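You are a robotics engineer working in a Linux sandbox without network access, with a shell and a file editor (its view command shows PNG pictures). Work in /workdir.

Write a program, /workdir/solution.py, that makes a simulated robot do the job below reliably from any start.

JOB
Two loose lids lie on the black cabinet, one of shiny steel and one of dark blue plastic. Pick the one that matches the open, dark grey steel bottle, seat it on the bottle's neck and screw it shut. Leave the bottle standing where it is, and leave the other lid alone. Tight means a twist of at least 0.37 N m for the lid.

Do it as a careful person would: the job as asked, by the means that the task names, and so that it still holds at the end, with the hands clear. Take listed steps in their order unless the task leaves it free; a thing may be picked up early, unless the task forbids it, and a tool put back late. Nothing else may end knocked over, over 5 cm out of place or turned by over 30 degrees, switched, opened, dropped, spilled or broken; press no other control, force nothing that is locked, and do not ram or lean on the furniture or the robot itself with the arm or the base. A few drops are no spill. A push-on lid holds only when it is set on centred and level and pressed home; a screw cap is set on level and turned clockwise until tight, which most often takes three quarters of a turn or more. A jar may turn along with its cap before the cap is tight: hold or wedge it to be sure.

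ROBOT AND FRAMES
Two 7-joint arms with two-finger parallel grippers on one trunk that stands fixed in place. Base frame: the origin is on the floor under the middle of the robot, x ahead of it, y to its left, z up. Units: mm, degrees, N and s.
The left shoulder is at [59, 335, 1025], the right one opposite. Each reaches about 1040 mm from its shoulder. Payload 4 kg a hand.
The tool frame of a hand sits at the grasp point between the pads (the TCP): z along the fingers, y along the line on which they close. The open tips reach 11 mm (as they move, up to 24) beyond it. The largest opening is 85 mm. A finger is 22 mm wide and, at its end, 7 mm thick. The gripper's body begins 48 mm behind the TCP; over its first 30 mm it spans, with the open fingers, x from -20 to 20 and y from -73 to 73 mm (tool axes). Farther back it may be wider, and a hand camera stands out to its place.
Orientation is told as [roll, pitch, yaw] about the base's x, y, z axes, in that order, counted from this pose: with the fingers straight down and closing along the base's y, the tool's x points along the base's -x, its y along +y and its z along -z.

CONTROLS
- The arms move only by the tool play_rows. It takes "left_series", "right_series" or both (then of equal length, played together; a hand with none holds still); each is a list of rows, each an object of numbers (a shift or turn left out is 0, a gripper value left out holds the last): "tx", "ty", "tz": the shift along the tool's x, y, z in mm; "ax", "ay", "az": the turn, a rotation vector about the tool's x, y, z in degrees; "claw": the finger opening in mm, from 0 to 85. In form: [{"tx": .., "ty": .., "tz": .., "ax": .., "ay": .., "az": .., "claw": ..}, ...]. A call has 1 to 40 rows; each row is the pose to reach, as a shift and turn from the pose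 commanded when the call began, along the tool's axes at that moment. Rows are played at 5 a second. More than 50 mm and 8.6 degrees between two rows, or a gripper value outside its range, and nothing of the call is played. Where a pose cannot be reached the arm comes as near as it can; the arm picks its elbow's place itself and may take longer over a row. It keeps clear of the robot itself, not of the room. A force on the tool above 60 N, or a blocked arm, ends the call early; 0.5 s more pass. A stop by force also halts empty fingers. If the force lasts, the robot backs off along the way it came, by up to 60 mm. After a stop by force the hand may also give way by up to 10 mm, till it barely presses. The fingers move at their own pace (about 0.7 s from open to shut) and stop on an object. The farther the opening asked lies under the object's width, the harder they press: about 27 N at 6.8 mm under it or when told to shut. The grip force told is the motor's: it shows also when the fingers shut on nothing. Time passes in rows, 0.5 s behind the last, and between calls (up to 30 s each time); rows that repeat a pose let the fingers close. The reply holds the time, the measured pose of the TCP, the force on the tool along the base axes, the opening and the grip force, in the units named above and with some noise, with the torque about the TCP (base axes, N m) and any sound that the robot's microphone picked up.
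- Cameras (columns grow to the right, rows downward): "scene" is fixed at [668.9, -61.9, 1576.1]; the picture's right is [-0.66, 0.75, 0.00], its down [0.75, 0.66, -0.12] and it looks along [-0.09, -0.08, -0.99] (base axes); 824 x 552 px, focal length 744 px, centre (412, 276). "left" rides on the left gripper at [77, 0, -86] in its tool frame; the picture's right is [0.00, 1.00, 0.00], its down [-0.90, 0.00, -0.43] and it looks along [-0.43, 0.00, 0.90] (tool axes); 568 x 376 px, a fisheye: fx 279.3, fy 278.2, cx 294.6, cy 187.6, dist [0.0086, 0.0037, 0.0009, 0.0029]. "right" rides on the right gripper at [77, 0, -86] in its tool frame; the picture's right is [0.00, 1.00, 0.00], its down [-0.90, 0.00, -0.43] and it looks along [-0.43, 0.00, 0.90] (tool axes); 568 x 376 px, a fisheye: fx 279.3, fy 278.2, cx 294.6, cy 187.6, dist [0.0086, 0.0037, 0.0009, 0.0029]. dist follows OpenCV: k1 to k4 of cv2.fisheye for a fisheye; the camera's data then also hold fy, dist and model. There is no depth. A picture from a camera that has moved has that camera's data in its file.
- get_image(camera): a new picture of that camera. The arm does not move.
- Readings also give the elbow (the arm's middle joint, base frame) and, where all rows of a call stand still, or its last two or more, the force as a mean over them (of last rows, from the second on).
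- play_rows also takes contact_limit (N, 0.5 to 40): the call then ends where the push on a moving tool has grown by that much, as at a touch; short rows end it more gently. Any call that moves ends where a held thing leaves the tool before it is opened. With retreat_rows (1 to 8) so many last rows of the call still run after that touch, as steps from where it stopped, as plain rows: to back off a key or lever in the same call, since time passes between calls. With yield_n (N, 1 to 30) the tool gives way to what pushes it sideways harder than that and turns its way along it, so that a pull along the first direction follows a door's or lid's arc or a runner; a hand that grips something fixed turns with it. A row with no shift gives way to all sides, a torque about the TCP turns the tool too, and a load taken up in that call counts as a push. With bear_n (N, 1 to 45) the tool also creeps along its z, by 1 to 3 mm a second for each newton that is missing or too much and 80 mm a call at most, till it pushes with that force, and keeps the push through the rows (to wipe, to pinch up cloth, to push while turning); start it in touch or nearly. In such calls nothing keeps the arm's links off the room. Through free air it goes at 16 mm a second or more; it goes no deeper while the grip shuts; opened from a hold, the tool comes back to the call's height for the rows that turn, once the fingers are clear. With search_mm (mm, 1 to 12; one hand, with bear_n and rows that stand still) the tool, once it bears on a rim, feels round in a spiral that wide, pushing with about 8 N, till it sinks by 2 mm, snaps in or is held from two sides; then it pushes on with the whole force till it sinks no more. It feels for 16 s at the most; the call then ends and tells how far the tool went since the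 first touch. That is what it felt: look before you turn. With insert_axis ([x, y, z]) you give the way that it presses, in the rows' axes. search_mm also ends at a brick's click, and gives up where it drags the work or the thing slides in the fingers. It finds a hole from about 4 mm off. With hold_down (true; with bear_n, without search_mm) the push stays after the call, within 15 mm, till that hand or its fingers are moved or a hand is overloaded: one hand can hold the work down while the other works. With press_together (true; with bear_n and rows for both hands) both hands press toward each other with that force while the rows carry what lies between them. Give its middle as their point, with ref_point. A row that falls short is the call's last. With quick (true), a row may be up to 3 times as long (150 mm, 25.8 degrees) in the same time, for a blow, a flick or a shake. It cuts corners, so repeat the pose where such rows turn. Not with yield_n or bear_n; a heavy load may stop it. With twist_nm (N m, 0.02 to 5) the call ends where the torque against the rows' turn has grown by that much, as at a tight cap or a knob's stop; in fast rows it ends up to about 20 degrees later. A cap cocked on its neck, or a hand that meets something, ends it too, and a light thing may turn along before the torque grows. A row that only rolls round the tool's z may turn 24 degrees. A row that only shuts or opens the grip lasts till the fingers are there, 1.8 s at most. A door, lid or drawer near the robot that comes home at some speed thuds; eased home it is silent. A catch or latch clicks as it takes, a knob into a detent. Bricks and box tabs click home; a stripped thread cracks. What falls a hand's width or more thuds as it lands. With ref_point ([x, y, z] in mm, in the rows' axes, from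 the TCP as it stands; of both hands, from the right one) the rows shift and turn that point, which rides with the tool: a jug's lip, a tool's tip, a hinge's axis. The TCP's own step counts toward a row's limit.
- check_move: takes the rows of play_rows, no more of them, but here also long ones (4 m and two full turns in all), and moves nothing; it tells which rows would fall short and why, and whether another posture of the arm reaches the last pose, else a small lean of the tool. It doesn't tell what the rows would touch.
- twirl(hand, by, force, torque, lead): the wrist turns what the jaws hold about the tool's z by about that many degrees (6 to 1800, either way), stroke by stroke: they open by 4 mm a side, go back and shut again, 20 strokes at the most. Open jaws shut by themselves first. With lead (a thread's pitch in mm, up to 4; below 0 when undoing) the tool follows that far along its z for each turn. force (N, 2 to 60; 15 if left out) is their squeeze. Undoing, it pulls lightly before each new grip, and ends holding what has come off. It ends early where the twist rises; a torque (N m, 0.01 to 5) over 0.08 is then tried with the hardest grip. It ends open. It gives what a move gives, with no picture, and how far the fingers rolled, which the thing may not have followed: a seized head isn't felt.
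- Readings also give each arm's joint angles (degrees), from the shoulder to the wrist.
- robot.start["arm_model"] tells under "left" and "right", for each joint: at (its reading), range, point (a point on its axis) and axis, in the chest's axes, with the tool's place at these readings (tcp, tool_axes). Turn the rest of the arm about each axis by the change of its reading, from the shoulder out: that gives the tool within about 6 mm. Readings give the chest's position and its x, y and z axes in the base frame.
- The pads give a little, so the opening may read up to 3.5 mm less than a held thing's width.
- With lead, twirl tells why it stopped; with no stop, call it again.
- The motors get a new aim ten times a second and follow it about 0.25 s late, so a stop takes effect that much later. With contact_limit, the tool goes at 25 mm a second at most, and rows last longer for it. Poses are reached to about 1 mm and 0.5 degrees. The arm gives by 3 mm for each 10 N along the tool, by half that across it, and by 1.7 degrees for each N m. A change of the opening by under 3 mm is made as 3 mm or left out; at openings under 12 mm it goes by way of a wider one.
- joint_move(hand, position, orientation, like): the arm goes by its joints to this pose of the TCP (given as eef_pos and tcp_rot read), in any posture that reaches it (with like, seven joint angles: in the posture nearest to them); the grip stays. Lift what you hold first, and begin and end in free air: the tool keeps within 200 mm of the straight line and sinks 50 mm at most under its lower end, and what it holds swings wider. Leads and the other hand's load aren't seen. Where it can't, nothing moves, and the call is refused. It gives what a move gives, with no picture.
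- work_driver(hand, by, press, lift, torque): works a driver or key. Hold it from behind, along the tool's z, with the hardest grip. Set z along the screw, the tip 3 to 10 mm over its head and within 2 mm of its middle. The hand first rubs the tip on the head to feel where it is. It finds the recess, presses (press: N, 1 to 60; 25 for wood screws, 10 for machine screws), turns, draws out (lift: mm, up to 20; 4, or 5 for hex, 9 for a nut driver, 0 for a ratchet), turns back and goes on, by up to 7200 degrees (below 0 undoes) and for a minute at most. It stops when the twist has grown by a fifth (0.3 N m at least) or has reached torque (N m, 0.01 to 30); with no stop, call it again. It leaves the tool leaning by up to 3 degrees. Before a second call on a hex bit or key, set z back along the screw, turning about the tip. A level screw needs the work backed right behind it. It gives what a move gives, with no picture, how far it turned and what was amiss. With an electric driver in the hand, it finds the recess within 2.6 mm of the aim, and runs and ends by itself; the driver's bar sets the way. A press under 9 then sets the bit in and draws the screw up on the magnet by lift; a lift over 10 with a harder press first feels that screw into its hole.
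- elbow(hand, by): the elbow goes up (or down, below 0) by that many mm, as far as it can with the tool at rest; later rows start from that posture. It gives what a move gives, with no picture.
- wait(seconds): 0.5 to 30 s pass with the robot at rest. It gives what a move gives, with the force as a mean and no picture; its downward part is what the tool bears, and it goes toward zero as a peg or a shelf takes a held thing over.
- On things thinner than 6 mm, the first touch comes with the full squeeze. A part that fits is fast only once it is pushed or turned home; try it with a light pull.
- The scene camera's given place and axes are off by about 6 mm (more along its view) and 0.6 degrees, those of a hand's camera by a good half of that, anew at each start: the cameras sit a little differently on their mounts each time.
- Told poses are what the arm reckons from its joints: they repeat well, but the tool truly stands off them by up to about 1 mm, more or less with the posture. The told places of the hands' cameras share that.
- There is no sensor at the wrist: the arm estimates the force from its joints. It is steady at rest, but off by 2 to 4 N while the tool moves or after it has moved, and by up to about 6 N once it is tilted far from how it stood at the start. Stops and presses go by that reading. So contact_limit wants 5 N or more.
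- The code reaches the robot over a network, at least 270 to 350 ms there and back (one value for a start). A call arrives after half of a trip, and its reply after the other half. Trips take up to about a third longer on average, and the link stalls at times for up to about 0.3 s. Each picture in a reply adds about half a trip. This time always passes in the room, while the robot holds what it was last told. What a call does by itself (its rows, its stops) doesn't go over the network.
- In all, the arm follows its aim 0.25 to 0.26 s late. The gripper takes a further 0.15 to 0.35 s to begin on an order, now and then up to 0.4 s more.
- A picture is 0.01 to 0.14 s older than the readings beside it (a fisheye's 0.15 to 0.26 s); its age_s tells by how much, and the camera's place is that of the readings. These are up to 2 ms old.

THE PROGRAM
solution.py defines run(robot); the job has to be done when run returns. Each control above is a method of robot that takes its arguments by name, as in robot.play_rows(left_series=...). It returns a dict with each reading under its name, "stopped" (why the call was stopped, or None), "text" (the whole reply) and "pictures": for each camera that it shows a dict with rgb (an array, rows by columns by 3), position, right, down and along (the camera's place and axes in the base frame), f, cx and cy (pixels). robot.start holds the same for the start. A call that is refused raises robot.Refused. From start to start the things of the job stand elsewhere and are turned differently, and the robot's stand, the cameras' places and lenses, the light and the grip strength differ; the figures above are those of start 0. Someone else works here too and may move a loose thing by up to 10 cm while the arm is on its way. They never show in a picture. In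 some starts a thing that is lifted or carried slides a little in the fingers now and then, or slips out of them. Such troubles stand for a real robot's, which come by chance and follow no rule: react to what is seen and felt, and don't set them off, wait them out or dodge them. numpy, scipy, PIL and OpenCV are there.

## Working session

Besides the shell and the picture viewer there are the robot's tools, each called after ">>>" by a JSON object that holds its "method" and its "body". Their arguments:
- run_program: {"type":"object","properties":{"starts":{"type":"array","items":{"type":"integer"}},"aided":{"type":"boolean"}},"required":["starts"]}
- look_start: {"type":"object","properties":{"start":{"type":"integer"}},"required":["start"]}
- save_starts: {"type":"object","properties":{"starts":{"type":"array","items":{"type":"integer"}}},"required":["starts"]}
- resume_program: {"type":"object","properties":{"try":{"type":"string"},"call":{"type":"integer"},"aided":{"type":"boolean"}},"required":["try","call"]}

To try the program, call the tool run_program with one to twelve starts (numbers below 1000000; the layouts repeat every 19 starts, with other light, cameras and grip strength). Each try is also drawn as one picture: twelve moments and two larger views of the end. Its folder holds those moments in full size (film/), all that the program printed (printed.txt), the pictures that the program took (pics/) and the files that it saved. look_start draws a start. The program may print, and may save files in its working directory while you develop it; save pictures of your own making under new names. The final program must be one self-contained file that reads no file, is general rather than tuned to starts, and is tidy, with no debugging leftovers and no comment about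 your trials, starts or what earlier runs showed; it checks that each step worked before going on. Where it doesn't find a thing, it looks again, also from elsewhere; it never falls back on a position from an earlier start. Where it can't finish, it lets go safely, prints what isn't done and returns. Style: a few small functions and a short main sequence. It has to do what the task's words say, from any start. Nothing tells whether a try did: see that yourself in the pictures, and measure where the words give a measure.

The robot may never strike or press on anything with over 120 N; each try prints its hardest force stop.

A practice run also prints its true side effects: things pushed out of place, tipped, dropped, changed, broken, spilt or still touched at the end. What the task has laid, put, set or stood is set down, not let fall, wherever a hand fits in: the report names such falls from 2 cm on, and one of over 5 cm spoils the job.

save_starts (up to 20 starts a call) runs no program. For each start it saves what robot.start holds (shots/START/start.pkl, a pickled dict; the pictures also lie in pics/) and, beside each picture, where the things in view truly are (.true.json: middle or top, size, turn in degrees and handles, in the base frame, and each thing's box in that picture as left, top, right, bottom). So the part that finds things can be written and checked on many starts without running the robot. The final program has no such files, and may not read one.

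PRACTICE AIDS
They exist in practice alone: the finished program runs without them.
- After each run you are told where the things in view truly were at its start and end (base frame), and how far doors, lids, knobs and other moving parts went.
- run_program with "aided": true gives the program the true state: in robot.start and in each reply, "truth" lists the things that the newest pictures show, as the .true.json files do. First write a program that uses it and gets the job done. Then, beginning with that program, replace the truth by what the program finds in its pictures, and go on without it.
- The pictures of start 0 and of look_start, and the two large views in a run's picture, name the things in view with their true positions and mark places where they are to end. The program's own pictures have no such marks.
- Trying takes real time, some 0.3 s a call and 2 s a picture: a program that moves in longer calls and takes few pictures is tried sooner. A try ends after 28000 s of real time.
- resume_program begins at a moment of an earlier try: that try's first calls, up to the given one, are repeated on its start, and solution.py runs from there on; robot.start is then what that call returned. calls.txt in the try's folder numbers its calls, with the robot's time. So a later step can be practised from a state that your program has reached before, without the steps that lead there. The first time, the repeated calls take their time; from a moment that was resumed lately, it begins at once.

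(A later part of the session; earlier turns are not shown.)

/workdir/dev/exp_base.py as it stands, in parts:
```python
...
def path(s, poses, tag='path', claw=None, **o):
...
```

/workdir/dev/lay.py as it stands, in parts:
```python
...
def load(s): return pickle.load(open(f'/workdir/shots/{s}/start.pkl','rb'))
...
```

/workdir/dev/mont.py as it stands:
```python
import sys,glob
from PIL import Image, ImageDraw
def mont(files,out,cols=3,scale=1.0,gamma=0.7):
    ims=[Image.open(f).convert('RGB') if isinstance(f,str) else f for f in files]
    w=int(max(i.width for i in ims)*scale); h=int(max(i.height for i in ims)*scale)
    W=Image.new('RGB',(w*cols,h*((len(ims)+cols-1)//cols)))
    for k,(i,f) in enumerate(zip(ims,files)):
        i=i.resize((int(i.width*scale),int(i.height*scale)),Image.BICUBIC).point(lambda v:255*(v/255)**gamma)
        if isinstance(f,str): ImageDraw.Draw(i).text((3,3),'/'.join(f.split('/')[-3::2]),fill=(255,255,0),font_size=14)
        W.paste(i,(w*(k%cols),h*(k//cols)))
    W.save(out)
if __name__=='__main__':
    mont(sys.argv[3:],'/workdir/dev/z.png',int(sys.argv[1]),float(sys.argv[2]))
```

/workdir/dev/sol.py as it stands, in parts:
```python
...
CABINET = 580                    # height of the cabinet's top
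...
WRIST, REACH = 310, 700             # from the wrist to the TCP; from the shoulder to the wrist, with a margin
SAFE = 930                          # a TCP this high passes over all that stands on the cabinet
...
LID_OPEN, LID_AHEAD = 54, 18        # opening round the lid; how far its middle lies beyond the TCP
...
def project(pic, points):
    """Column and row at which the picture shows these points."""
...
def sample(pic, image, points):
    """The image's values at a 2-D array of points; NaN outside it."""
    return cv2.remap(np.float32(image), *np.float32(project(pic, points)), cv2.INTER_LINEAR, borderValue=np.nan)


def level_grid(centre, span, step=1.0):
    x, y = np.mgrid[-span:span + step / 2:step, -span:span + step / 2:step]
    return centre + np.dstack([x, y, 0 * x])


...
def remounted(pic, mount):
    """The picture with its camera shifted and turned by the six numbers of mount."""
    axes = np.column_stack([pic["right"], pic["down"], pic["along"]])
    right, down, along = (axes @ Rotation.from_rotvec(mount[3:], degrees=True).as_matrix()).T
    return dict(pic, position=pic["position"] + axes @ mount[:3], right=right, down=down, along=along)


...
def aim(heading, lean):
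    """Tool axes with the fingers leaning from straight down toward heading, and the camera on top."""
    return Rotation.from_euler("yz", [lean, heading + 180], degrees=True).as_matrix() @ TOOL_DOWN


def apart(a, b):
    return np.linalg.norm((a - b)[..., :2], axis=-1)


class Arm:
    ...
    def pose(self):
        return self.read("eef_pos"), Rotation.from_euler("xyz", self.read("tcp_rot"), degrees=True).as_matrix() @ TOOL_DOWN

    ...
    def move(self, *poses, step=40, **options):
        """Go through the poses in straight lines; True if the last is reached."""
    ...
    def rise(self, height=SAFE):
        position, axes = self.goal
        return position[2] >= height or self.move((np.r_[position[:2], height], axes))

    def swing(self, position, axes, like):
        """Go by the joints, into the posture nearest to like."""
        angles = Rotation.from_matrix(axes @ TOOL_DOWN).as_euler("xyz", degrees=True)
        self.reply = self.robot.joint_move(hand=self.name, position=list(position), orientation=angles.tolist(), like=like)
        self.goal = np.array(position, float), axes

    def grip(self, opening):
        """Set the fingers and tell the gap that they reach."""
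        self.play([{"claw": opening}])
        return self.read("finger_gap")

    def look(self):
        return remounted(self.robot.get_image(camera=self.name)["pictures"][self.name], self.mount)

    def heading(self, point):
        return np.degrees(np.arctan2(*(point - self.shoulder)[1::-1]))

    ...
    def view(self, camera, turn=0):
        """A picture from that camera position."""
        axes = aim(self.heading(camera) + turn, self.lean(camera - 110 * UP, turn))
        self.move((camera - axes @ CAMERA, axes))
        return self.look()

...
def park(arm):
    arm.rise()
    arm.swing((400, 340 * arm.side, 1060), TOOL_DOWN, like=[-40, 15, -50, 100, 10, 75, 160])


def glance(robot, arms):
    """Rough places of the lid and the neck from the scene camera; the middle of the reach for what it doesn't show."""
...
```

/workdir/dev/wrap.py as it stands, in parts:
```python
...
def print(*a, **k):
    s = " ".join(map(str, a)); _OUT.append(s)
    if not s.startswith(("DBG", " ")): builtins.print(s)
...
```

```bash
cd /workdir && grep -v "pic[0-9]" runs/020_start6/trace.txt | sed -n 9,42p | cut -c1-135; python3 - <<'E'
import pickle,sys,numpy as np,cv2
sys.path.insert(0,'dev')
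import sol
L,_=pickle.load(open('runs/020_start6/log.pkl','rb'))
tiles=[]
last=None
for i,(who,cam,r,pic,tr) in enumerate(L):
    t=[t for t in tr if t['name']=='lid']
    if t: last=t[0]
    c=np.array(last['centre'],float)
    u,v=sol.project(pic,c); d=np.linalg.norm(c-pic['position']); h=int(279*45/d)
    M=np.array([[80/h,0,80-u*80/h],[0,80/h,80-v*80/h]])
    im=cv2.warpAffine(np.ascontiguousarray(pic['rgb'][...,::-1]),M,(160,160),flags=cv2.INTER_CUBIC)
    cv2.putText(im,f"{i} t{last['tilt']} {d:.0f}",(2,12),0,0.42,(0,255,255)); tiles.append(im)
while len(tiles)%8: tiles.append(0*tiles[0])
cv2.imwrite('dev/z.png',np.vstack([np.hstack(tiles[i:i+8]) for i in range(0,len(tiles),8)]))
E
```

```text
   16 98s _run/grip l p[674.2, 0.1, 609.9] r[0.0, 29.9, 150.1] F[-1.8, -2.0, 0.5] g36.9/20.2 q[27, 72, -1, 81, 15, -3, -13]
   17 99s _run/move l p[638.1, 17.1, 629.7] r[0.0, 30.0, 150.1] F[1.3, 0.7, 1.9] g36.9/20.3 q[29, 67, 1, 92, 14, -9, -13]
   18 101s _run/move l p[638.4, 16.4, 609.7] r[0.0, 30.0, 150.1] F[-1.1, 0.1, 2.8] g36.9/19.9 q[29, 69, 2, 90, 14, -10, -13]
   19 102s _run/grip l p[638.3, 16.5, 609.6] r[0.0, 30.0, 150.1] F[-0.9, 0.1, 2.3] g53.9/0.1 q[29, 69, 2, 90, 14, -10, -13]
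   20 104s _run/move l p[636.9, 14.5, 609.9] r[0.4, 30.0, 170.5] F[0.7, 0.4, -0.5] g53.9/0.2 q[44, 71, 16, 88, -6, -5, -26]
   21 106s _run/move l p[644.2, 12.8, 612.1] r[-0.1, 5.3, 170.3] F[-2.7, -1.6, -1.0] g53.9/0.0 q[30, 75, 2, 58, 0, 42, -20]
   22 108s _run/grip l p[644.4, 12.9, 612.0] r[0.0, 5.0, 170.2] F[-2.4, -1.9, -1.1] g37.2/19.6 q[30, 75, 2, 57, -1, 43, -19]
   23 111s _run/move l p[629.1, 15.3, 616.5] r[0.6, 78.0, 170.8] F[-0.2, -0.6, 0.5] g37.2/19.3 q[72, 102, 34, 94, -51, -58, -34]
   24 113s _run/move l p[628.9, 15.2, 614.6] r[0.3, 77.6, 170.5] F[-0.9, -0.8, 3.8] g37.2/19.6 q[72, 102, 34, 94, -51, -57, -34] !! ["s
before release ([645.0, 12.0, 610.0], 107)
   26 115s _run/grip l p[628.9, 15.1, 614.9] r[-0.4, 77.8, 169.7] F[-1.7, -0.1, 3.2] g54.2/0.0 q[72, 102, 34, 94, -51, -58, -34]
   27 116s _run r p[400.1, -340.1, 1059.9] r[0.3, 0.0, 0.0] F[-0.3, 0.1, 0.9] g85.2/0.0 q[-52, 10, -58, 98, 9, 77, 172]
after ([631.0, 15.0, 599.0], 90)
   29 119s _run/move l p[636.6, 14.3, 622.0] r[-0.1, 27.1, 170.3] F[0.3, -1.3, -0.5] g54.2/0.1 q[42, 69, 14, 87, 2, 1, -32]
   30 121s _run/move l p[611.1, 18.7, 667.7] r[0.0, 27.1, 170.4] F[-0.8, -1.6, 0.5] g54.2/0.1 q[44, 62, 15, 94, 2, 1, -32]
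standoff ([631.0, 15.0, 599.0], 90)
   32 124s _run/_views/rise/move l p[610.7, 19.0, 928.7] r[0.0, 27.1, 170.5] F[-0.4, -1.5, -0.7] g54.2/0.0 q[43, 34, 13, 88, 6, 33, -29
   33 126s _run/_views/view/move l p[558.3, 35.7, 951.9] r[0.0, 20.3, 149.0] F[1.5, -1.9, 0.0] g54.2/0.1 q[28, 28, -3, 91, 2, 40, -1]
   35 128s _run/_views/view/move l p[515.5, 121.2, 951.5] r[0.1, 20.5, 155.0] F[0.4, -1.6, 2.3] g54.2/0.0 q[23, 19, -2, 106, 1, 34, 0]
   37 131s _run/_views/view/move l p[636.8, 34.0, 953.3] r[0.0, 19.9, 152.6] F[-1.8, -0.4, 2.0] g54.2/0.0 q[26, 37, -2, 75, 2, 48, -1]
   39 134s _run/_views/view/move l p[522.6, -49.3, 952.2] r[0.0, 20.1, 140.6] F[-1.2, -0.7, 0.6] g54.2/0.1 q[36, 31, -5, 87, 4, 43, -3]
   41 136s _run/move l p[637.5, 14.9, 929.6] r[0.2, 26.8, 170.4] F[-0.1, -2.3, -0.4] g54.2/0.1 q[40, 37, 11, 83, 6, 36, -27]
   42 139s _run/move l p[637.0, 14.3, 654.5] r[0.0, 26.9, 170.2] F[-1.0, -1.4, 1.3] g54.2/0.0 q[41, 65, 13, 88, 4, 4, -32]
   43 141s _run/move l p[636.9, 14.4, 614.8] r[0.0, 26.9, 170.2] F[-4.2, -1.0, 1.7] g54.2/0.1 q[42, 70, 14, 86, 3, 1, -33]
   44 143s _run/move l p[643.4, 13.5, 616.5] r[0.2, 5.2, 170.3] F[-0.6, 0.1, 1.0] g54.2/0.2 q[29, 74, -1, 58, 4, 43, -22]
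   45 145s _run/grip l p[643.4, 13.4, 616.6] r[0.2, 5.2, 170.3] F[-0.6, 0.1, 1.0] g37.5/20.6 q[29, 74, -1, 58, 4, 43, -22]
   46 149s _run/move l p[627.7, 15.6, 616.1] r[0.8, 78.2, 171.2] F[-3.0, 1.2, 2.7] g37.5/19.2 q[75, 104, 37, 94, -53, -54, -37]
   47 150s _run/move l p[627.5, 15.6, 616.0] r[1.3, 78.4, 171.5] F[-1.3, -0.1, 0.1] g37.5/19.4 q[75, 104, 37, 94, -53, -55, -37] !! ["s
before release ([640.0, 13.0, 599.0], 16)
   49 152s _run/grip l p[627.6, 15.8, 616.1] r[1.6, 78.0, 171.9] F[-0.3, -1.0, 0.2] g54.2/0.1 q[75, 104, 37, 94, -52, -54, -38]
   50 154s _run r p[400.2, -340.1, 1059.8] r[0.3, 0.0, 0.0] F[0.3, 0.1, 1.5] g85.2/0.0 q[-52, 10, -58, 98, 9, 77, 172]
after ([638.0, 12.0, 594.0], 0)
   52 156s _run/move l p[636.6, 14.8, 622.0] r[-0.2, 27.0, 169.9] F[-1.8, -1.7, 2.8] g54.2/0.0 q[42, 69, 14, 87, 6, 1, -36]
   53 158s _run/move l p[610.1, 19.9, 668.5] r[0.0, 27.1, 170.1] F[0.2, -1.4, 0.6] g54.2/0.2 q[44, 62, 15, 94, 6, 1, -36]
```

View /workdir/dev/z.png

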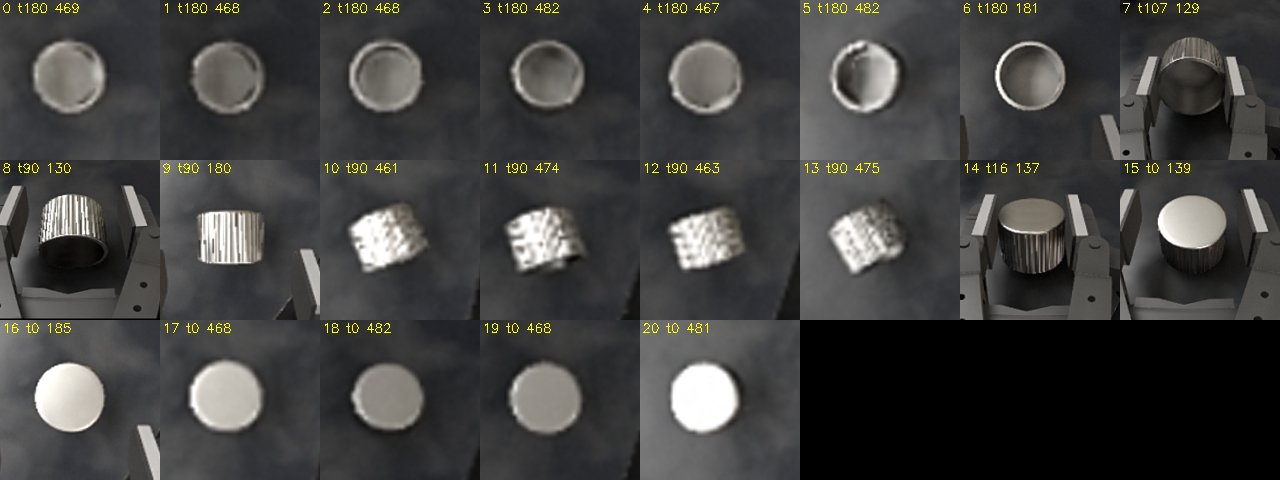

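```bash
cd /workdir && cat > dev/exp_data.py <<'E'


def _truth(robot, cam):
    t = [t for t in robot.get_image(camera=cam)['truth'] if t.get('size') == [38, 38, 28]]
    return t[0] if t else None

def _run(robot):
    left, right = Arm(robot, "left"), Arm(robot, "right")
    lid, neck = glance(robot, (left, right))
    arm, holder = (right, left) if neck[1] < -90 else (left, right)
    park(holder); arm.grip(54)
    arm.swing((480, 120 * arm.side, 1000), aim(-15 * arm.side, 25), like=[24, 10, -8, 110, 14, 36, -26])
    arm.view(np.r_[lid[:2], 1060])
    c = np.array(_truth(robot, arm.name)['centre'], float); home = c.copy()
    H = arm.heading(c) - 10 * arm.side
    least = next(a for a in range(0, 30) if np.linalg.norm(c - (WRIST + 18) * aim(H, a)[:, 2] - arm.shoulder) < 715)
    at = lambda c, R, back=0: (c - (LID_AHEAD + back) * R[:, 2], R)
    out = []
    for span, extra in ((70, 0), (60, 0), (64, 0), (60, 0)):
        arc = [aim(H, a) for a in np.linspace(least, least + span, 10)]
        p, R = at(c, arc[0], 60)
        arm.move((np.r_[p[:2], SAFE], R), (p, R)); arm.look()
        arm.move(at(c, R), step=6, contact_limit=8); arm.grip(35)
        arm.move(*[at(np.r_[home[:2], CABINET + 30], R) for R in arc])
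        arm.move(at(np.r_[home[:2], CABINET + 12], arc[-1]), step=3, contact_limit=10)
        z = arm.pose()[0][2] + 18 * arc[-1][2, 2] - CABINET
        a = _truth(robot, arm.name); arm.grip(54)
        arm.move(at(np.r_[home[:2], CABINET + 30], arc[5], 20), at(c, aim(H, 45), 60))
        b = _truth(robot, arm.name); c = np.array(b['centre'], float)
        out.append(f"{least}+{span}: z{z:.0f} {a and a['centre'][2]} t{a and a['tilt']} -> t{b['tilt']} {(c - home).round()}")
        arm.move(at(c, aim(H, 25), 60)); arm.look(); arm.rise()
        for sh, turn in (((0, 0), 0), ((-50, 0), 30), ((-90, 90), 0), ((10, -20), -35)):
            arm.view(np.r_[c[:2] + sh, 1060], turn)
    print('; '.join(out))
E
cat dev/sol.py dev/wrap.py dev/exp_data.py > solution.py
```

```text
(no output)
```

>>> {"method": "run_program", "body": {"starts": [21,27,35,36], "aided": true}}

```text
start 21: the program ran to its end; ended at 146 s after 91 calls; force stops 0; side effects: none; picture: runs/021_start21/film.png
truly, at the start (base frame, mm): steel bottle middle [772.0, 5.0, 701.0], turned -109.0 degrees; filament printer power switch middle [520.0, -449.0, 741.0], turned to -0.0 degrees (shut 0.0, open 36.0); filament printer home button middle [498.0, -483.0, 737.0], slid to -0.0 (shut 0.0, open 2.0); filament printer load button middle [476.0, -505.0, 737.0], slid to -0.0 (shut 0.0, open 2.0); print head middle [716.0, -573.0, 990.0], slid to -0.0 (shut 0.0, open 240.0); leather camera bag flap middle [598.0, 223.0, 784.0], turned to 41.8 degrees (shut 0.0, open 120.0); filament printer unload button middle [454.0, -527.0, 737.0], slid to -0.0 (shut 0.0, open 2.0); filament printer file button middle [432.0, -549.0, 737.0], slid to -0.0 (shut 0.0, open 2.0); spray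 bottle trigger middle [869.0, -296.0, 800.0], turned to -0.0 degrees (shut 0.0, open 20.0); build plate middle [548.0, -618.0, 784.0], turned -135.0 degrees; heated bed middle [555.0, -625.0, 777.0], slid to 0.0 (shut 0.0, open 170.0); filament printer print button middle [410.0, -571.0, 737.0], slid to -0.0 (shut 0.0, open 2.0); filament printer stop button middle [388.0, -593.0, 737.0], slid to -0.0 (shut 0.0, open 2.0); spray bottle middle [842.0, -283.0, 712.0], turned 155.0 degrees; filament printer middle [594.0, -685.0, 1007.0], turned -135.0 degrees; printer gantry middle [627.0, -735.0, 993.0], slid to 0.1 (shut 0.0, open 139.0)
truly, at the end (base frame, mm): steel bottle middle [772.0, 5.0, 701.0], turned -109.0 degrees; leather camera bag flap middle [598.0, 223.0, 784.0], turned to 41.8 degrees (shut 0.0, open 120.0); lid middle [792.0, 170.0, 741.0], turned -45.0 degrees; lid middle [622.0, -31.0, 594.0], turned -71.0 degrees; filament printer power switch middle [520.0, -449.0, 741.0], turned to -0.0 degrees (shut 0.0, open 36.0); printer second feed tube middle [636.0, -615.0, 1096.0]; filament printer home button middle [498.0, -483.0, 737.0], slid to -0.0 (shut 0.0, open 2.0); filament printer load button middle [476.0, -505.0, 737.0], slid to -0.0 (shut 0.0, open 2.0); printer feed tube middle [646.0, -619.0, 1125.0]; filament printer unload button middle [454.0, -527.0, 737.0], slid to -0.0 (shut 0.0, open 2.0); filament printer file button middle [432.0, -549.0, 737.0], slid to -0.0 (shut 0.0, open 2.0); leather camera bag middle [598.0, 223.0, 655.0], turned -43.0 degrees; rubbing alcohol bottle middle [792.0, 170.0, 663.0], turned -45.0 degrees; filament printer print button middle [410.0, -571.0, 737.0], slid to -0.0 (shut 0.0, open 2.0); camera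 bag strap middle [525.0, 154.0, 604.0]; print head middle [716.0, -573.0, 990.0], slid to -0.0 (shut 0.0, open 240.0)
truly, parts that move: filament printer power switch turns from 0 (shut) to 36 (open) degrees: -0 at the start, -0 to -0 on the way, -0 at the end; filament printer home button slides from 0 (shut) to 2 (open) mm: -0 at the start, -0 to -0 on the way, -0 at the end; filament printer load button slides from 0 (shut) to 2 (open) mm: -0 at the start, -0 to -0 on the way, -0 at the end; print head slides from 0 (shut) to 240 (open) mm: -0 at the start, -0 to -0 on the way, -0 at the end; leather camera bag flap turns from 0 (shut) to 120 (open) degrees: 41.8 at the start, 41.8 to 41.8 on the way, 41.8 at the end; filament printer unload button slides from 0 (shut) to 2 (open) mm: -0 at the start, -0 to -0 on the way, -0 at the end; filament printer file button slides from 0 (shut) to 2 (open) mm: -0 at the start, -0 to -0 on the way, -0 at the end; spray bottle trigger turns from 0 (shut) to 20 (open) degrees: -0 at the start, -0 to -0 on the way, -0 at the end
0+70: z23 602.0 t70 -> t90 [-4.  1.  5.]; 0+60: z22 601.0 t150 -> t180 [-5.  4.  0.]; 0+64: z24 603.0 t116 -> t90 [-9. 13.  5.]; 0+60: z23 602.0 t32 -> t0 [-9. 20.  0.]

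start 27: the program ran to its end; ended at 27 s after 13 calls; force stops 1, the hardest at 70 N; side effects: flask is still touched; picture: runs/021_start27/film.png
truly, at the start (base frame, mm): steel bottle middle [709.0, -51.0, 701.0], turned 78.0 degrees; leather camera bag flap middle [598.0, 223.0, 784.0], turned to 41.8 degrees (shut 0.0, open 120.0); leather camera bag middle [598.0, 223.0, 655.0], turned -43.0 degrees; lid middle [792.0, 170.0, 741.0], turned -45.0 degrees; filament printer power switch middle [520.0, -449.0, 741.0], turned to -0.0 degrees (shut 0.0, open 36.0); camera bag strap middle [525.0, 154.0, 604.0]; printer second feed tube middle [636.0, -615.0, 1096.0]; filament printer home button middle [498.0, -483.0, 737.0], slid to -0.0 (shut 0.0, open 2.0); print head middle [716.0, -573.0, 990.0], slid to -0.0 (shut 0.0, open 240.0); filament printer load button middle [476.0, -505.0, 737.0], slid to -0.0 (shut 0.0, open 2.0); filament printer unload button middle [454.0, -527.0, 737.0], slid to -0.0 (shut 0.0, open 2.0); lid middle [628.0, -8.0, 594.0], turned -45.0 degrees; filament printer file button middle [432.0, -549.0, 737.0], slid to -0.0 (shut 0.0, open 2.0); rubbing alcohol bottle middle [792.0, 170.0, 663.0], turned -45.0 degrees; filament printer print button middle [410.0, -571.0, 737.0], slid to -0.0 (shut 0.0, open 2.0); build plate middle [548.0, -618.0, 784.0], turned -135.0 degrees
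truly, at the end (base frame, mm): steel bottle middle [718.0, -59.0, 703.0], turned 78.0 degrees; lid middle [628.0, -8.0, 594.0], turned -45.0 degrees; lid middle [784.0, -135.0, 586.0], turned -45.0 degrees; lid middle [792.0, 170.0, 741.0], turned -45.0 degrees; rubbing alcohol bottle middle [792.0, 170.0, 663.0], turned -45.0 degrees; camera bag strap middle [525.0, 154.0, 604.0]; grease tub middle [898.0, -77.0, 605.0], turned -45.0 degrees; leather camera bag middle [598.0, 223.0, 655.0], turned -43.0 degrees; leather camera bag flap middle [598.0, 223.0, 784.0], turned to 41.8 degrees (shut 0.0, open 120.0); spray bottle middle [842.0, -283.0, 712.0], turned 155.0 degrees; spray bottle trigger middle [869.0, -296.0, 800.0], turned to -0.0 degrees (shut 0.0, open 20.0); wall hook middle [966.0, -148.0, 587.0], turned -45.0 degrees; small glass jar middle [1008.0, -31.0, 634.0], turned -45.0 degrees; filament printer power switch middle [520.0, -449.0, 741.0], turned to -0.0 degrees (shut 0.0, open 36.0); printer second feed tube middle [636.0, -615.0, 1096.0]; filament printer home button middle [498.0, -483.0, 737.0], slid to -0.0 (shut 0.0, open 2.0)
truly, parts that move: leather camera bag flap turns from 0 (shut) to 120 (open) degrees: 41.8 at the start, 41.8 to 41.8 on the way, 41.8 at the end; filament printer power switch turns from 0 (shut) to 36 (open) degrees: -0 at the start, -0 to -0 on the way, -0 at the end; filament printer home button slides from 0 (shut) to 2 (open) mm: -0 at the start, -0 to -0 on the way, -0 at the end; print head slides from 0 (shut) to 240 (open) mm: -0 at the start, -0 to -0 on the way, -0 at the end; filament printer load button slides from 0 (shut) to 2 (open) mm: -0 at the start, -0 to -0 on the way, -0 at the end; filament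 printer unload button slides from 0 (shut) to 2 (open) mm: -0 at the start, -0 to -0 on the way, -0 at the end; filament printer file button slides from 0 (shut) to 2 (open) mm: -0 at the start, -0 to -0 on the way, -0 at the end; filament printer print button slides from 0 (shut) to 2 (open) mm: -0 at the start, -0 to -0 on the way, -0 at the end
42, in call
    r = getattr(s._r, name)(**k); s.n += 1
           ~~~~~~~~~~~~^^
Refused: the rows must be a list of 1 to 40 entries

start 35: the program ran to its end; ended at 155 s after 91 calls; force stops 0; side effects: none; picture: runs/021_start35/film.png
truly, at the start (base frame, mm): steel bottle middle [779.0, 19.0, 701.0], turned 93.0 degrees; leather camera bag flap middle [633.0, 258.0, 784.0], turned to 41.8 degrees (shut 0.0, open 120.0); filament printer power switch middle [555.0, -413.0, 741.0], turned to -0.0 degrees (shut 0.0, open 36.0); filament printer home button middle [533.0, -448.0, 737.0], slid to -0.0 (shut 0.0, open 2.0); leather camera bag middle [633.0, 258.0, 655.0], turned -43.0 degrees; filament printer load button middle [511.0, -470.0, 737.0], slid to -0.0 (shut 0.0, open 2.0); camera bag strap middle [560.0, 189.0, 604.0]; filament printer unload button middle [490.0, -492.0, 737.0], slid to -0.0 (shut 0.0, open 2.0); lid middle [827.0, 205.0, 741.0], turned -45.0 degrees; printer second feed tube middle [671.0, -580.0, 1096.0]; print head middle [751.0, -537.0, 990.0], slid to -0.0 (shut 0.0, open 240.0); filament printer file button middle [468.0, -514.0, 737.0], slid to -0.0 (shut 0.0, open 2.0); filament printer print button middle [446.0, -536.0, 737.0], slid to -0.0 (shut 0.0, open 2.0); printer print head cable middle [704.0, -594.0, 1130.0]; build plate middle [583.0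, -583.0, 784.0], turned -135.0 degrees; filament printer stop button middle [424.0, -558.0, 737.0], slid to -0.0 (shut 0.0, open 2.0)
truly, at the end (base frame, mm): steel bottle middle [779.0, 19.0, 701.0], turned 93.0 degrees; leather camera bag flap middle [633.0, 258.0, 784.0], turned to 41.8 degrees (shut 0.0, open 120.0); lid middle [827.0, 205.0, 741.0], turned -45.0 degrees; lid middle [656.0, 46.0, 594.0], turned -65.0 degrees; filament printer power switch middle [555.0, -413.0, 741.0], turned to -0.0 degrees (shut 0.0, open 36.0); printer second feed tube middle [671.0, -580.0, 1096.0]; leather camera bag middle [633.0, 258.0, 655.0], turned -43.0 degrees; filament printer load button middle [511.0, -470.0, 737.0], slid to -0.0 (shut 0.0, open 2.0); filament printer home button middle [533.0, -448.0, 737.0], slid to -0.0 (shut 0.0, open 2.0); filament printer unload button middle [490.0, -492.0, 737.0], slid to -0.0 (shut 0.0, open 2.0); filament printer file button middle [468.0, -514.0, 737.0], slid to -0.0 (shut 0.0, open 2.0); printer feed tube middle [682.0, -583.0, 1125.0]; filament printer print button middle [446.0, -536.0, 737.0], slid to -0.0 (shut 0.0, open 2.0); camera bag strap middle [559.0, 190.0, 604.0]; rubbing alcohol bottle middle [827.0, 205.0, 663.0], turned -45.0 degrees; filament printer stop button middle [424.0, -558.0, 737.0], slid to -0.0 (shut 0.0, open 2.0)
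truly, parts that move: leather camera bag flap turns from 0 (shut) to 120 (open) degrees: 41.8 at the start, 41.8 to 41.8 on the way, 41.8 at the end; filament printer power switch turns from 0 (shut) to 36 (open) degrees: -0 at the start, -0 to -0 on the way, -0 at the end; filament printer home button slides from 0 (shut) to 2 (open) mm: -0 at the start, -0 to -0 on the way, -0 at the end; filament printer load button slides from 0 (shut) to 2 (open) mm: -0 at the start, -0 to -0 on the way, -0 at the end; filament printer unload button slides from 0 (shut) to 2 (open) mm: -0 at the start, -0 to -0 on the way, -0 at the end; print head slides from 0 (shut) to 240 (open) mm: -0 at the start, -0 to -0 on the way, -0 at the end; filament printer file button slides from 0 (shut) to 2 (open) mm: -0 at the start, -0 to -0 on the way, -0 at the end; filament printer print button slides from 0 (shut) to 2 (open) mm: -0 at the start, -0 to -0 on the way, -0 at the end
0+70: z22 603.0 t70 -> t90 [-7. -2.  5.]; 0+60: z22 601.0 t150 -> t180 [-6.  2.  0.]; 0+64: z23 603.0 t116 -> t90 [-12.   8.   5.]; 0+60: z20 601.0 t30 -> t0 [-14.  12.   0.]

start 36: the program ran to its end; ended at 139 s after 80 calls; force stops 0; side effects: none; picture: runs/021_start36/film.png
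truly, at the start (base frame, mm): steel bottle middle [674.0, -109.0, 701.0], turned -127.0 degrees; filament printer power switch middle [484.0, -413.0, 741.0], turned to -0.0 degrees (shut 0.0, open 36.0); leather camera bag flap middle [562.0, 258.0, 784.0], turned to 41.8 degrees (shut 0.0, open 120.0); filament printer home button middle [463.0, -448.0, 737.0], slid to -0.0 (shut 0.0, open 2.0); print head middle [680.0, -537.0, 990.0], slid to 0.0 (shut 0.0, open 240.0); filament printer load button middle [441.0, -470.0, 737.0], slid to -0.0 (shut 0.0, open 2.0); printer second feed tube middle [600.0, -580.0, 1096.0]; filament printer unload button middle [419.0, -492.0, 737.0], slid to -0.0 (shut 0.0, open 2.0); printer feed tube middle [611.0, -583.0, 1125.0]; filament printer file button middle [397.0, -514.0, 737.0], slid to -0.0 (shut 0.0, open 2.0); printer print head cable middle [633.0, -594.0, 1130.0]; spray bottle trigger middle [834.0, -261.0, 800.0], turned to -0.0 degrees (shut 0.0, open 20.0); build plate middle [513.0, -583.0, 784.0], turned -135.0 degrees; filament printer print button middle [375.0, -536.0, 737.0], slid to -0.0 (shut 0.0, open 2.0); heated bed middle [520.0, -590.0, 777.0], slid to 0.0 (shut 0.0, open 170.0); filament printer stop button middle [353.0, -558.0, 737.0], slid to -0.0 (shut 0.0, open 2.0)
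truly, at the end (base frame, mm): 
truly, parts that move: filament printer power switch turns from 0 (shut) to 36 (open) degrees: -0 at the start, -0 to -0 on the way, -0 at the end; leather camera bag flap turns from 0 (shut) to 120 (open) degrees: 41.8 at the start, 41.8 to 41.8 on the way, 41.8 at the end; filament printer home button slides from 0 (shut) to 2 (open) mm: -0 at the start, -0 to -0 on the way, -0 at the end; print head slides from 0 (shut) to 240 (open) mm: 0 at the start, 0 to 0 on the way, 0 at the end; filament printer load button slides from 0 (shut) to 2 (open) mm: -0 at the start, -0 to -0 on the way, -0 at the end; filament printer unload button slides from 0 (shut) to 2 (open) mm: -0 at the start, -0 to -0 on the way, -0 at the end; filament printer file button slides from 0 (shut) to 2 (open) mm: -0 at the start, -0 to -0 on the way, -0 at the end; spray bottle trigger turns from 0 (shut) to 20 (open) degrees: -0 at the start, -0 to -0 on the way, -0 at the end
ution.py", line 566, in run
    try: _run(_Proxy(robot))
         ~~~~^^^^^^^^^^^^^^^
  File "solution.py", line 598, in _run
    b = _truth(robot, arm.name); c = np.array(b['centre'], float)
                                              ~^^^^^^^^^^
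TypeError: 'NoneType' object is not subscriptable
```

```bash
cd /workdir && tail -22 runs/021_start36/trace.txt | head -12 | cut -c1-170; grep -h "_run/move" runs/021_start21/trace.txt | sed -n 1,6p | cut -c1-130; cat > dev/tiles.py <<'E'
import pickle,sys,numpy as np,cv2,glob
sys.path.insert(0,'/workdir/dev')
import sol
def data(pattern):
    out=[]
    for f in sorted(glob.glob(f'/workdir/runs/{pattern}/log.pkl')):
        L,_=pickle.load(open(f,'rb')); last=None
        for i,(who,cam,r,pic,tr) in enumerate(L):
            t=[t for t in tr if t['name']=='lid']
            if t: last=t[0]
            if last and cam!='scene': out.append((f.split('/')[-2],i,who,pic,last,bool(t),r,cam))
    return out
def sheet(items,n=12,s=104):
    tiles=[]
    for pic,c,label in items:
        u,v=sol.project(pic,c); d=np.linalg.norm(c-pic['position']); k=s/2/(279*40/d)
        im=cv2.warpAffine(np.ascontiguousarray(pic['rgb'][...,::-1]),np.array([[k,0,s/2-u*k],[0,k,s/2-v*k]]),(s,s),flags=cv2.INTER_CUBIC)
        cv2.putText(im,label,(2,10),0,0.35,(0,255,255)); tiles.append(im)
    while len(tiles)%n: tiles.append(0*tiles[0])
    cv2.imwrite('/workdir/dev/z.png',np.vstack([np.hstack(tiles[i:i+n]) for i in range(0,len(tiles),n)]))
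if __name__=='__main__':
    sheet([(d[3],np.array(d[4]['centre'],float),f"{d[0][-2:]}:{d[1]} t{d[4]['tilt']}") for d in data(sys.argv[1]) if d[4]['tilt'] in (0,90,180)])
E
python3 dev/tiles.py '021_*'
```

```text
   68 _run/view/look pic25 ste[674, -109, 701]y-127t0 lid[619, 6, 594]y-29t180
   69 120s _run/view/move r p[587.5, -9.4, 954.2] r[0.2, 19.9, 174.4] F[-1.9, -1.4, -0.4] g53.6/0.0 q[68, 45, 58, 78, -31, 58, -18]
   70 _run/view/look pic26 ste[674, -109, 701]y-127t0 lid[619, 6, 594]y-29t180
   71 124s _run/move r p[620.6, 5.4, 673.2] r[-0.1, 0.1, -140.1] F[-0.4, -0.4, -1.6] g53.6/0.1 q[43, 73, 32, 56, -37, 60, 28]
   72 _run/look pic27 ste[674, -109, 701]y-127t0 lid[619, 6, 594]y-29t180
   73 128s _run/move r p[619.8, 5.9, 612.8] r[-0.1, 0.1, -140.2] F[-1.0, 0.3, 0.4] g53.6/0.1 q[43, 79, 32, 54, -39, 56, 28]
   74 129s _run/grip r p[619.7, 6.0, 613.2] r[-0.1, 0.1, -140.1] F[-1.1, 0.2, 0.5] g37.7/17.9 q[43, 79, 32, 54, -39, 56, 28]
   75 133s _run/move r p[591.2, -32.3, 620.8] r[0.0, 59.8, -140.0] F[-1.0, -1.4, -2.4] g37.7/17.7 q[-16, 99, -45, 109, 14, -55, 64]
   76 135s _run/move r p[591.5, -31.8, 613.7] r[0.3, 60.2, -139.6] F[-0.1, -1.9, -0.5] g37.7/17.9 q[-16, 100, -45, 108, 16, -55, 63] !! ["stopped in row 6 (right hand): t
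   77 _run/_truth pic28 ste[674, -109, 701]y-127t0 lid[605, -21, 603]y-39t122
   78 137s _run/grip r p[591.5, -31.8, 613.7] r[0.3, 60.2, -139.7] F[0.0, -1.9, -0.9] g54.5/0.0 q[-16, 100, -45, 108, 16, -55, 63]
   79 139s _run/move r p[576.7, -29.8, 649.3] r[0.1, 44.8, -140.2] F[0.3, -2.4, -1.5] g54.5/0.1 q[-2, 78, -37, 112, -9, -44, 54]
    8 21s _run/move l p[631.6, -51.3, 673.5] r[0.0, 0.2, 136.0] F[-0.9, 2.0, 1.6] g54.4/0.2 q[32, 76, -7, 42, 8, 62, 7]
   10 24s _run/move l p[631.5, -51.3, 611.9] r[0.0, 0.1, 136.0] F[-1.3, 0.2, 1.8] g54.4/0.0 q[32, 82, -6, 39, 8, 59, 8]
   12 30s _run/move l p[618.5, -39.1, 616.0] r[-0.4, 70.0, 135.7] F[-1.4, 1.2, 3.6] g37.2/19.3 q[11, 92, -18, 97, 24, -69, 21]
   13 32s _run/move l p[619.0, -39.7, 609.3] r[0.1, 70.3, 136.1] F[-2.1, 1.1, 6.5] g37.2/19.2 q[11, 93, -18, 96, 25, -69, 21] !! [
   16 36s _run/move l p[591.5, -12.0, 648.5] r[-0.4, 44.9, 135.6] F[0.4, 1.5, 2.1] g54.4/0.0 q[14, 71, -17, 106, 7, -36, 23]
   18 38s _run/move l p[603.4, -26.2, 669.7] r[0.1, 24.8, 135.9] F[-0.7, 2.2, 2.5] g54.4/0.0 q[26, 62, -7, 89, -4, 5, 20]
```

View /workdir/dev/z.png

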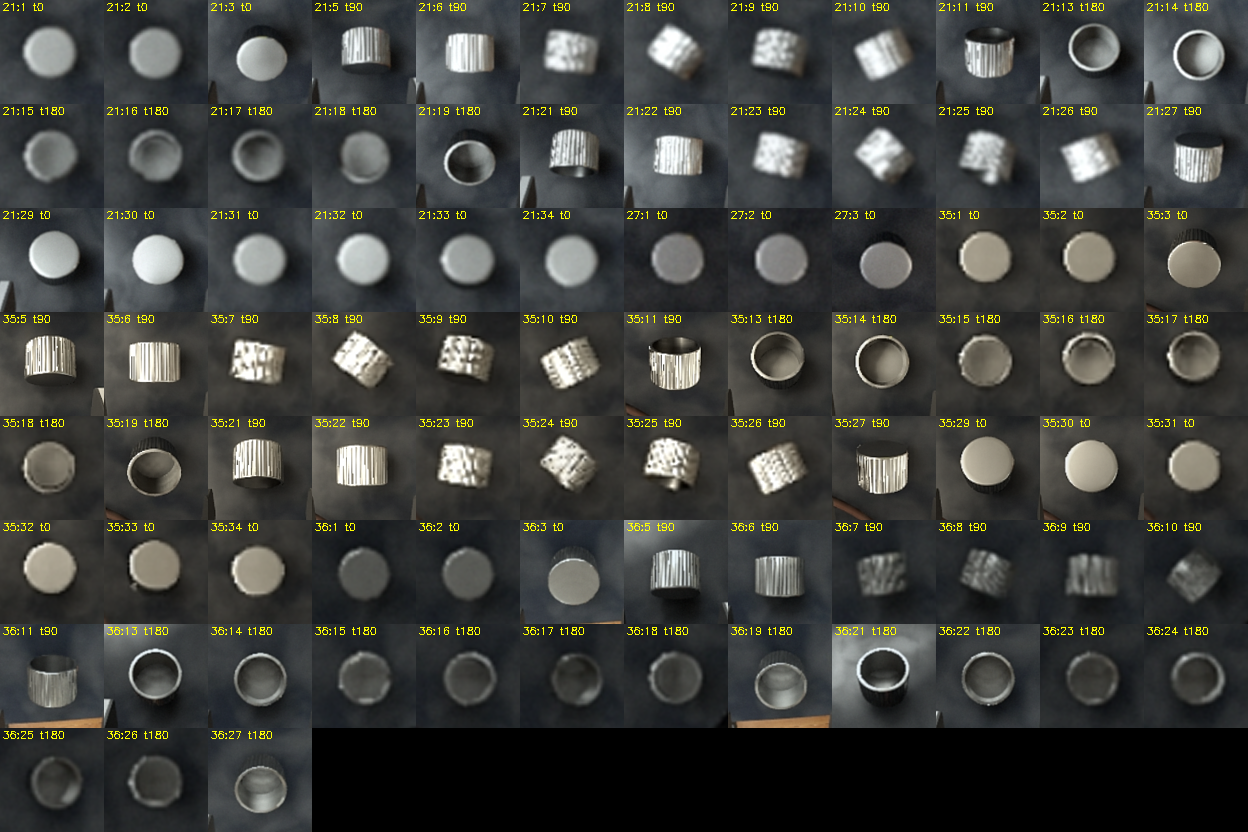

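```bash
cd /workdir && grep -E "_truth" runs/021_start36/trace.txt | cut -c1-120; ls runs/021_start36/pics/*.png | tail -2; python3 dev/mont.py 2 1 $(ls runs/021_start36/pics/*.png | tail -2)
```

```text
    7 _run/_truth pic2 ste[674, -109, 701]y-127t0 lid[602, -22, 594]y-45t0
   14 _run/_truth pic4 ste[674, -109, 701]y-127t0 lid[603, -22, 602]y-48t70
   17 _run/_truth pic5 ste[674, -109, 701]y-127t0 lid[602, -28, 599]y-50t90
   35 _run/_truth pic12 ste[674, -109, 701]y-127t0 lid[604, -22, 601]y-46t150
   38 _run/_truth pic13 ste[674, -109, 701]y-127t0 lid[592, -28, 594]y-51t180
   56 _run/_truth pic20 ste[674, -109, 701]y-127t0 lid[602, -21, 603]y-51t117
   59 _run/_truth pic21 ste[674, -109, 701]y-127t0 lid[619, 6, 594]y-29t180
   77 _run/_truth pic28 ste[674, -109, 701]y-127t0 lid[605, -21, 603]y-39t122
   80 _run/_truth pic29 
    b = _truth(robot, arm.name); c = np.array(b['centre'], float)
runs/021_start36/pics/097_right.png
runs/021_start36/pics/100_right.png
```

View /workdir/dev/z.png

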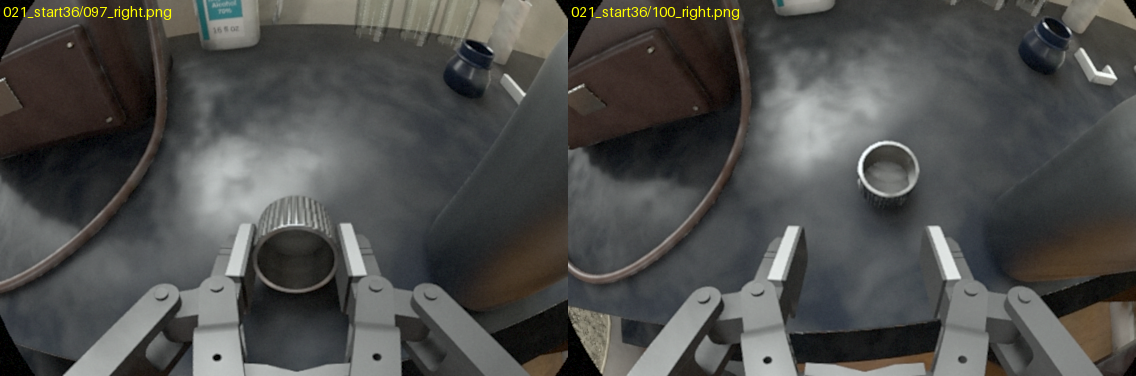

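```bash
cd /workdir && cat > dev/t9.py <<'E'
import pickle,sys,numpy as np,cv2,glob
sys.path.insert(0,'/workdir/dev')
from sol import *
rows=[]
for f in ['017_start0','017_start2','017_start6','013_start1','013_start11','017_start7']:
    L,S=pickle.load(open(f'/workdir/runs/{f}/log.pkl','rb'))
    pics=[remounted(l[3],S['calibrate'][0]) for l in L if l[0]=='survey/view/look']
    def blur(image, sigma=2): return cv2.GaussianBlur(np.float32(image), (0, 0), sigma)
    images = [np.log(pic["rgb"].mean(2) + 25) for pic in pics]
    images = [blur(image, 0.7) - blur(image, 3) for image in images]
    for pic, image in zip(pics, images): image[int(pic["cy"]) + 45:] = np.nan
    c=np.array([680,0,580.]); sc=[]; hs=[0,300,540,560,580,600]
    for h in hs:
        grid = level_grid(np.r_[c[:2],h], 300, 2.5)
        views = np.array([sample(pic, image, grid) for pic, image in zip(pics, images)])
        count = blur(np.isfinite(views).sum(0))
        views = np.array([view / np.sqrt(blur(view ** 2) + 0.015 ** 2) for view in np.nan_to_num(views)])
        sc.append(blur(views.sum(0) ** 2 - (views ** 2).sum(0)) / np.maximum(count * (count - 1), 24))
    grid = level_grid(c, 300, 2.5)
    col=[]
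    for p in pics:
        im=np.float32(p['rgb']); im[int(p['cy'])+45:]=np.nan
        col.append(np.dstack([sample(p,im[...,k],grid) for k in (2,1,0)]))
    med=np.nan_to_num(np.nanmedian(col,0))
    a=np.uint8(np.clip(blur(sc[4],3)*1200,0,255))
    rows.append(np.vstack([np.uint8(np.clip(med*1.5,0,255)),np.dstack([a]*3)])[:, :])
cv2.imwrite('/workdir/dev/z.png',cv2.resize(np.hstack(rows),None,fx=.9,fy=.9))
E
python3 dev/t9.py 2>&1 | grep -v -i warn | tail -3
```

```text
  med=np.nan_to_num(np.nanmedian(col,0))
```

View /workdir/dev/z.png

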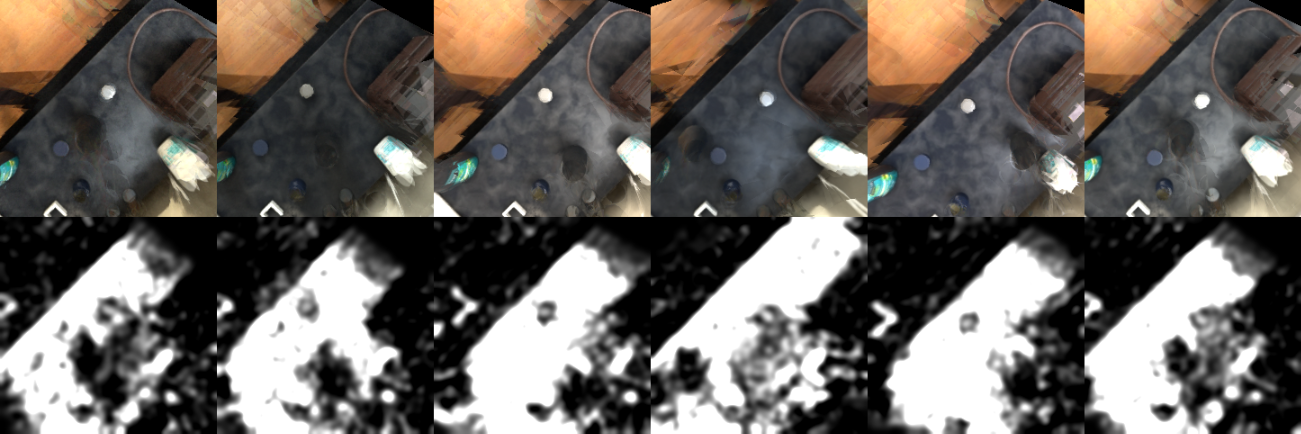

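```bash
cd /workdir && cat > dev/t10.py <<'E'
import sys; sys.path.insert(0,'/workdir/dev')
from tiles import *
from sol import *
import collections
def shapes():
    grid=level_grid(np.zeros(3),27); r=apart(grid,0)
    S={'up':r<19,'down':(r<19)-INNER*(r<16)}
    for a in range(0,180,10):
        x,y,_=np.moveaxis(abs(grid@aim(a,0)),2,0); S[a]=(x<14.5)&(y<19)
    return S
def lie(pic,near,span,zs=4):
    grid=level_grid(near,span+27)
    plan=cv2.GaussianBlur(np.log(np.nan_to_num(sample(pic,pic['rgb'].min(2),grid))+15),(0,0),BL)
    out={}
    for k,s in shapes().items():
        m=cv2.matchTemplate(plan,cv2.GaussianBlur(np.float32(s),(0,0),BL2),cv2.TM_CCOEFF_NORMED)
        out[k]=(m.max(),grid[27:-27,27:-27].reshape(-1,3)[m.argmax()])
    return out
INNER,BL,BL2=float(sys.argv[1]),float(sys.argv[2]),float(sys.argv[3])
D=[d for d in data('02[01]_*') if d[4]['tilt'] in (0,90,180)]
D+=[d for d in data('01[37]_*') if d[5] and d[4]['centre'][2]==594 and d[4]['tilt']==0 and 'pick_lid' in d[2]]
res=collections.defaultdict(list)
for run,i,who,pic,t,seen,r,cam in D:
    c=np.r_[t['centre'][:2],608.]; dist=np.linalg.norm(c-pic['position'])
    if dist<150: continue
    o=lie(pic,c,12 if dist<300 else 200); k=max(o,key=lambda k:o[k][0])
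    side=max(o[a][0] for a in o if not isinstance(a,str))
    kind={0:'up',90:'side',180:'down'}[t['tilt']]
    res[kind,dist<300].append((run[-2:]+':'+str(i),k,round(float(o['up'][0]),2),round(float(o['down'][0]),2),round(float(side),2),round(float(apart(o[k][1],c)))))
for k,v in res.items():
    print(k,len(v))
    bad=[x for x in v if (x[1] if isinstance(x[1],str) else 'side')!=k[0] or x[5]>8]
    j={'up':2,'down':3,'side':4}[k[0]]
    print('  own min',min(x[j] for x in v),'margin',np.round(np.percentile([x[j]-max(x[m] for m in (2,3,4) if m!=j) for x in v],[0,10,50]),2),'err',np.percentile([x[5] for x in v],[50,90]),'bad',bad[:8])
    if k[0]=='side': print('  ',[(x[0],x[1]) for x in v])
E
python3 dev/t10.py 0.5 1 1.5
```

```text
('down', np.False_) 22
  own min 0.61 margin [-0.07 -0.02  0.03] err [4.  8.9] bad [('t6:0', 'up', 0.94, 0.93, 0.87, 8), ('t6:1', 'up', 0.93, 0.93, 0.86, 9), ('t6:5', 40, 0.67, 0.61, 0.68, 176), ('21:15', 'up', 0.92, 0.9, 0.86, 3), ('21:18', 'up', 0.91, 0.86, 0.88, 0), ('35:18', 'up', 0.92, 0.91, 0.86, 4), ('36:17', 130, 0.75, 0.73, 0.75, 107)]
('down', np.True_) 13
  own min 0.1 margin [-0.09 -0.03  0.05] err [2.  5.6] bad [('36:19', 'up', 0.84, 0.82, 0.79, 1), ('36:21', 130, 0.08, 0.1, 0.19, 17), ('36:27', 'up', 0.8, 0.77, 0.74, 2)]
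('side', np.True_) 16
  own min 0.71 margin [-0.01  0.    0.03] err [3.5 7. ] bad [('21:5', 'up', 0.82, 0.67, 0.82, 4), ('21:21', 'up', 0.78, 0.66, 0.78, 2), ('21:22', 'up', 0.79, 0.67, 0.78, 1)]
   [('t6:9', 170), ('21:5', 'up'), ('21:6', 140), ('21:11', 130), ('21:21', 'up'), ('21:22', 'up'), ('21:27', 130), ('35:5', 150), ('35:6', 140), ('35:11', 150), ('35:21', 150), ('35:22', 140), ('35:27', 150), ('36:5', 40), ('36:6', 40), ('36:11', 40)]
('side', np.False_) 24
  own min 0.76 margin [-0.01 -0.01  0.02] err [4. 9.] bad [('t6:10', 170, 0.86, 0.71, 0.89, 9), ('t6:11', 0, 0.89, 0.74, 0.9, 11), ('t6:12', 170, 0.86, 0.71, 0.91, 9), ('t6:13', 160, 0.74, 0.62, 0.76, 9), ('21:8', 'up', 0.87, 0.72, 0.86, 4), ('21:10', 'up', 0.9, 0.77, 0.9, 4), ('21:24', 'up', 0.87, 0.75, 0.86, 4), ('21:25', 'up', 0.88, 0.8, 0.88, 3)]
   [('t6:10', 170), ('t6:11', 0), ('t6:12', 170), ('t6:13', 160), ('21:7', 140), ('21:8', 'up'), ('21:9', 140), ('21:10', 'up'), ('21:23', 130), ('21:24', 'up'), ('21:25', 'up'), ('21:26', 'up'), ('35:7', 140), ('35:8', 140), ('35:9', 150), ('35:10', 140), ('35:23', 150), ('35:24', 140), ('35:25', 'up'), ('35:26', 140), ('36:7', 40), ('36:8', 40), ('36:9', 40), ('36:10', 40)]
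('up', np.True_) 19
  own min 0.84 margin [0.03 0.04 0.06] err [2.  4.4] bad []
('up', np.False_) 39
  own min 0.92 margin [0.02 0.03 0.04] err [4. 8.] bad [('t6:19', 'up', 0.97, 0.92, 0.88, 9)]
```

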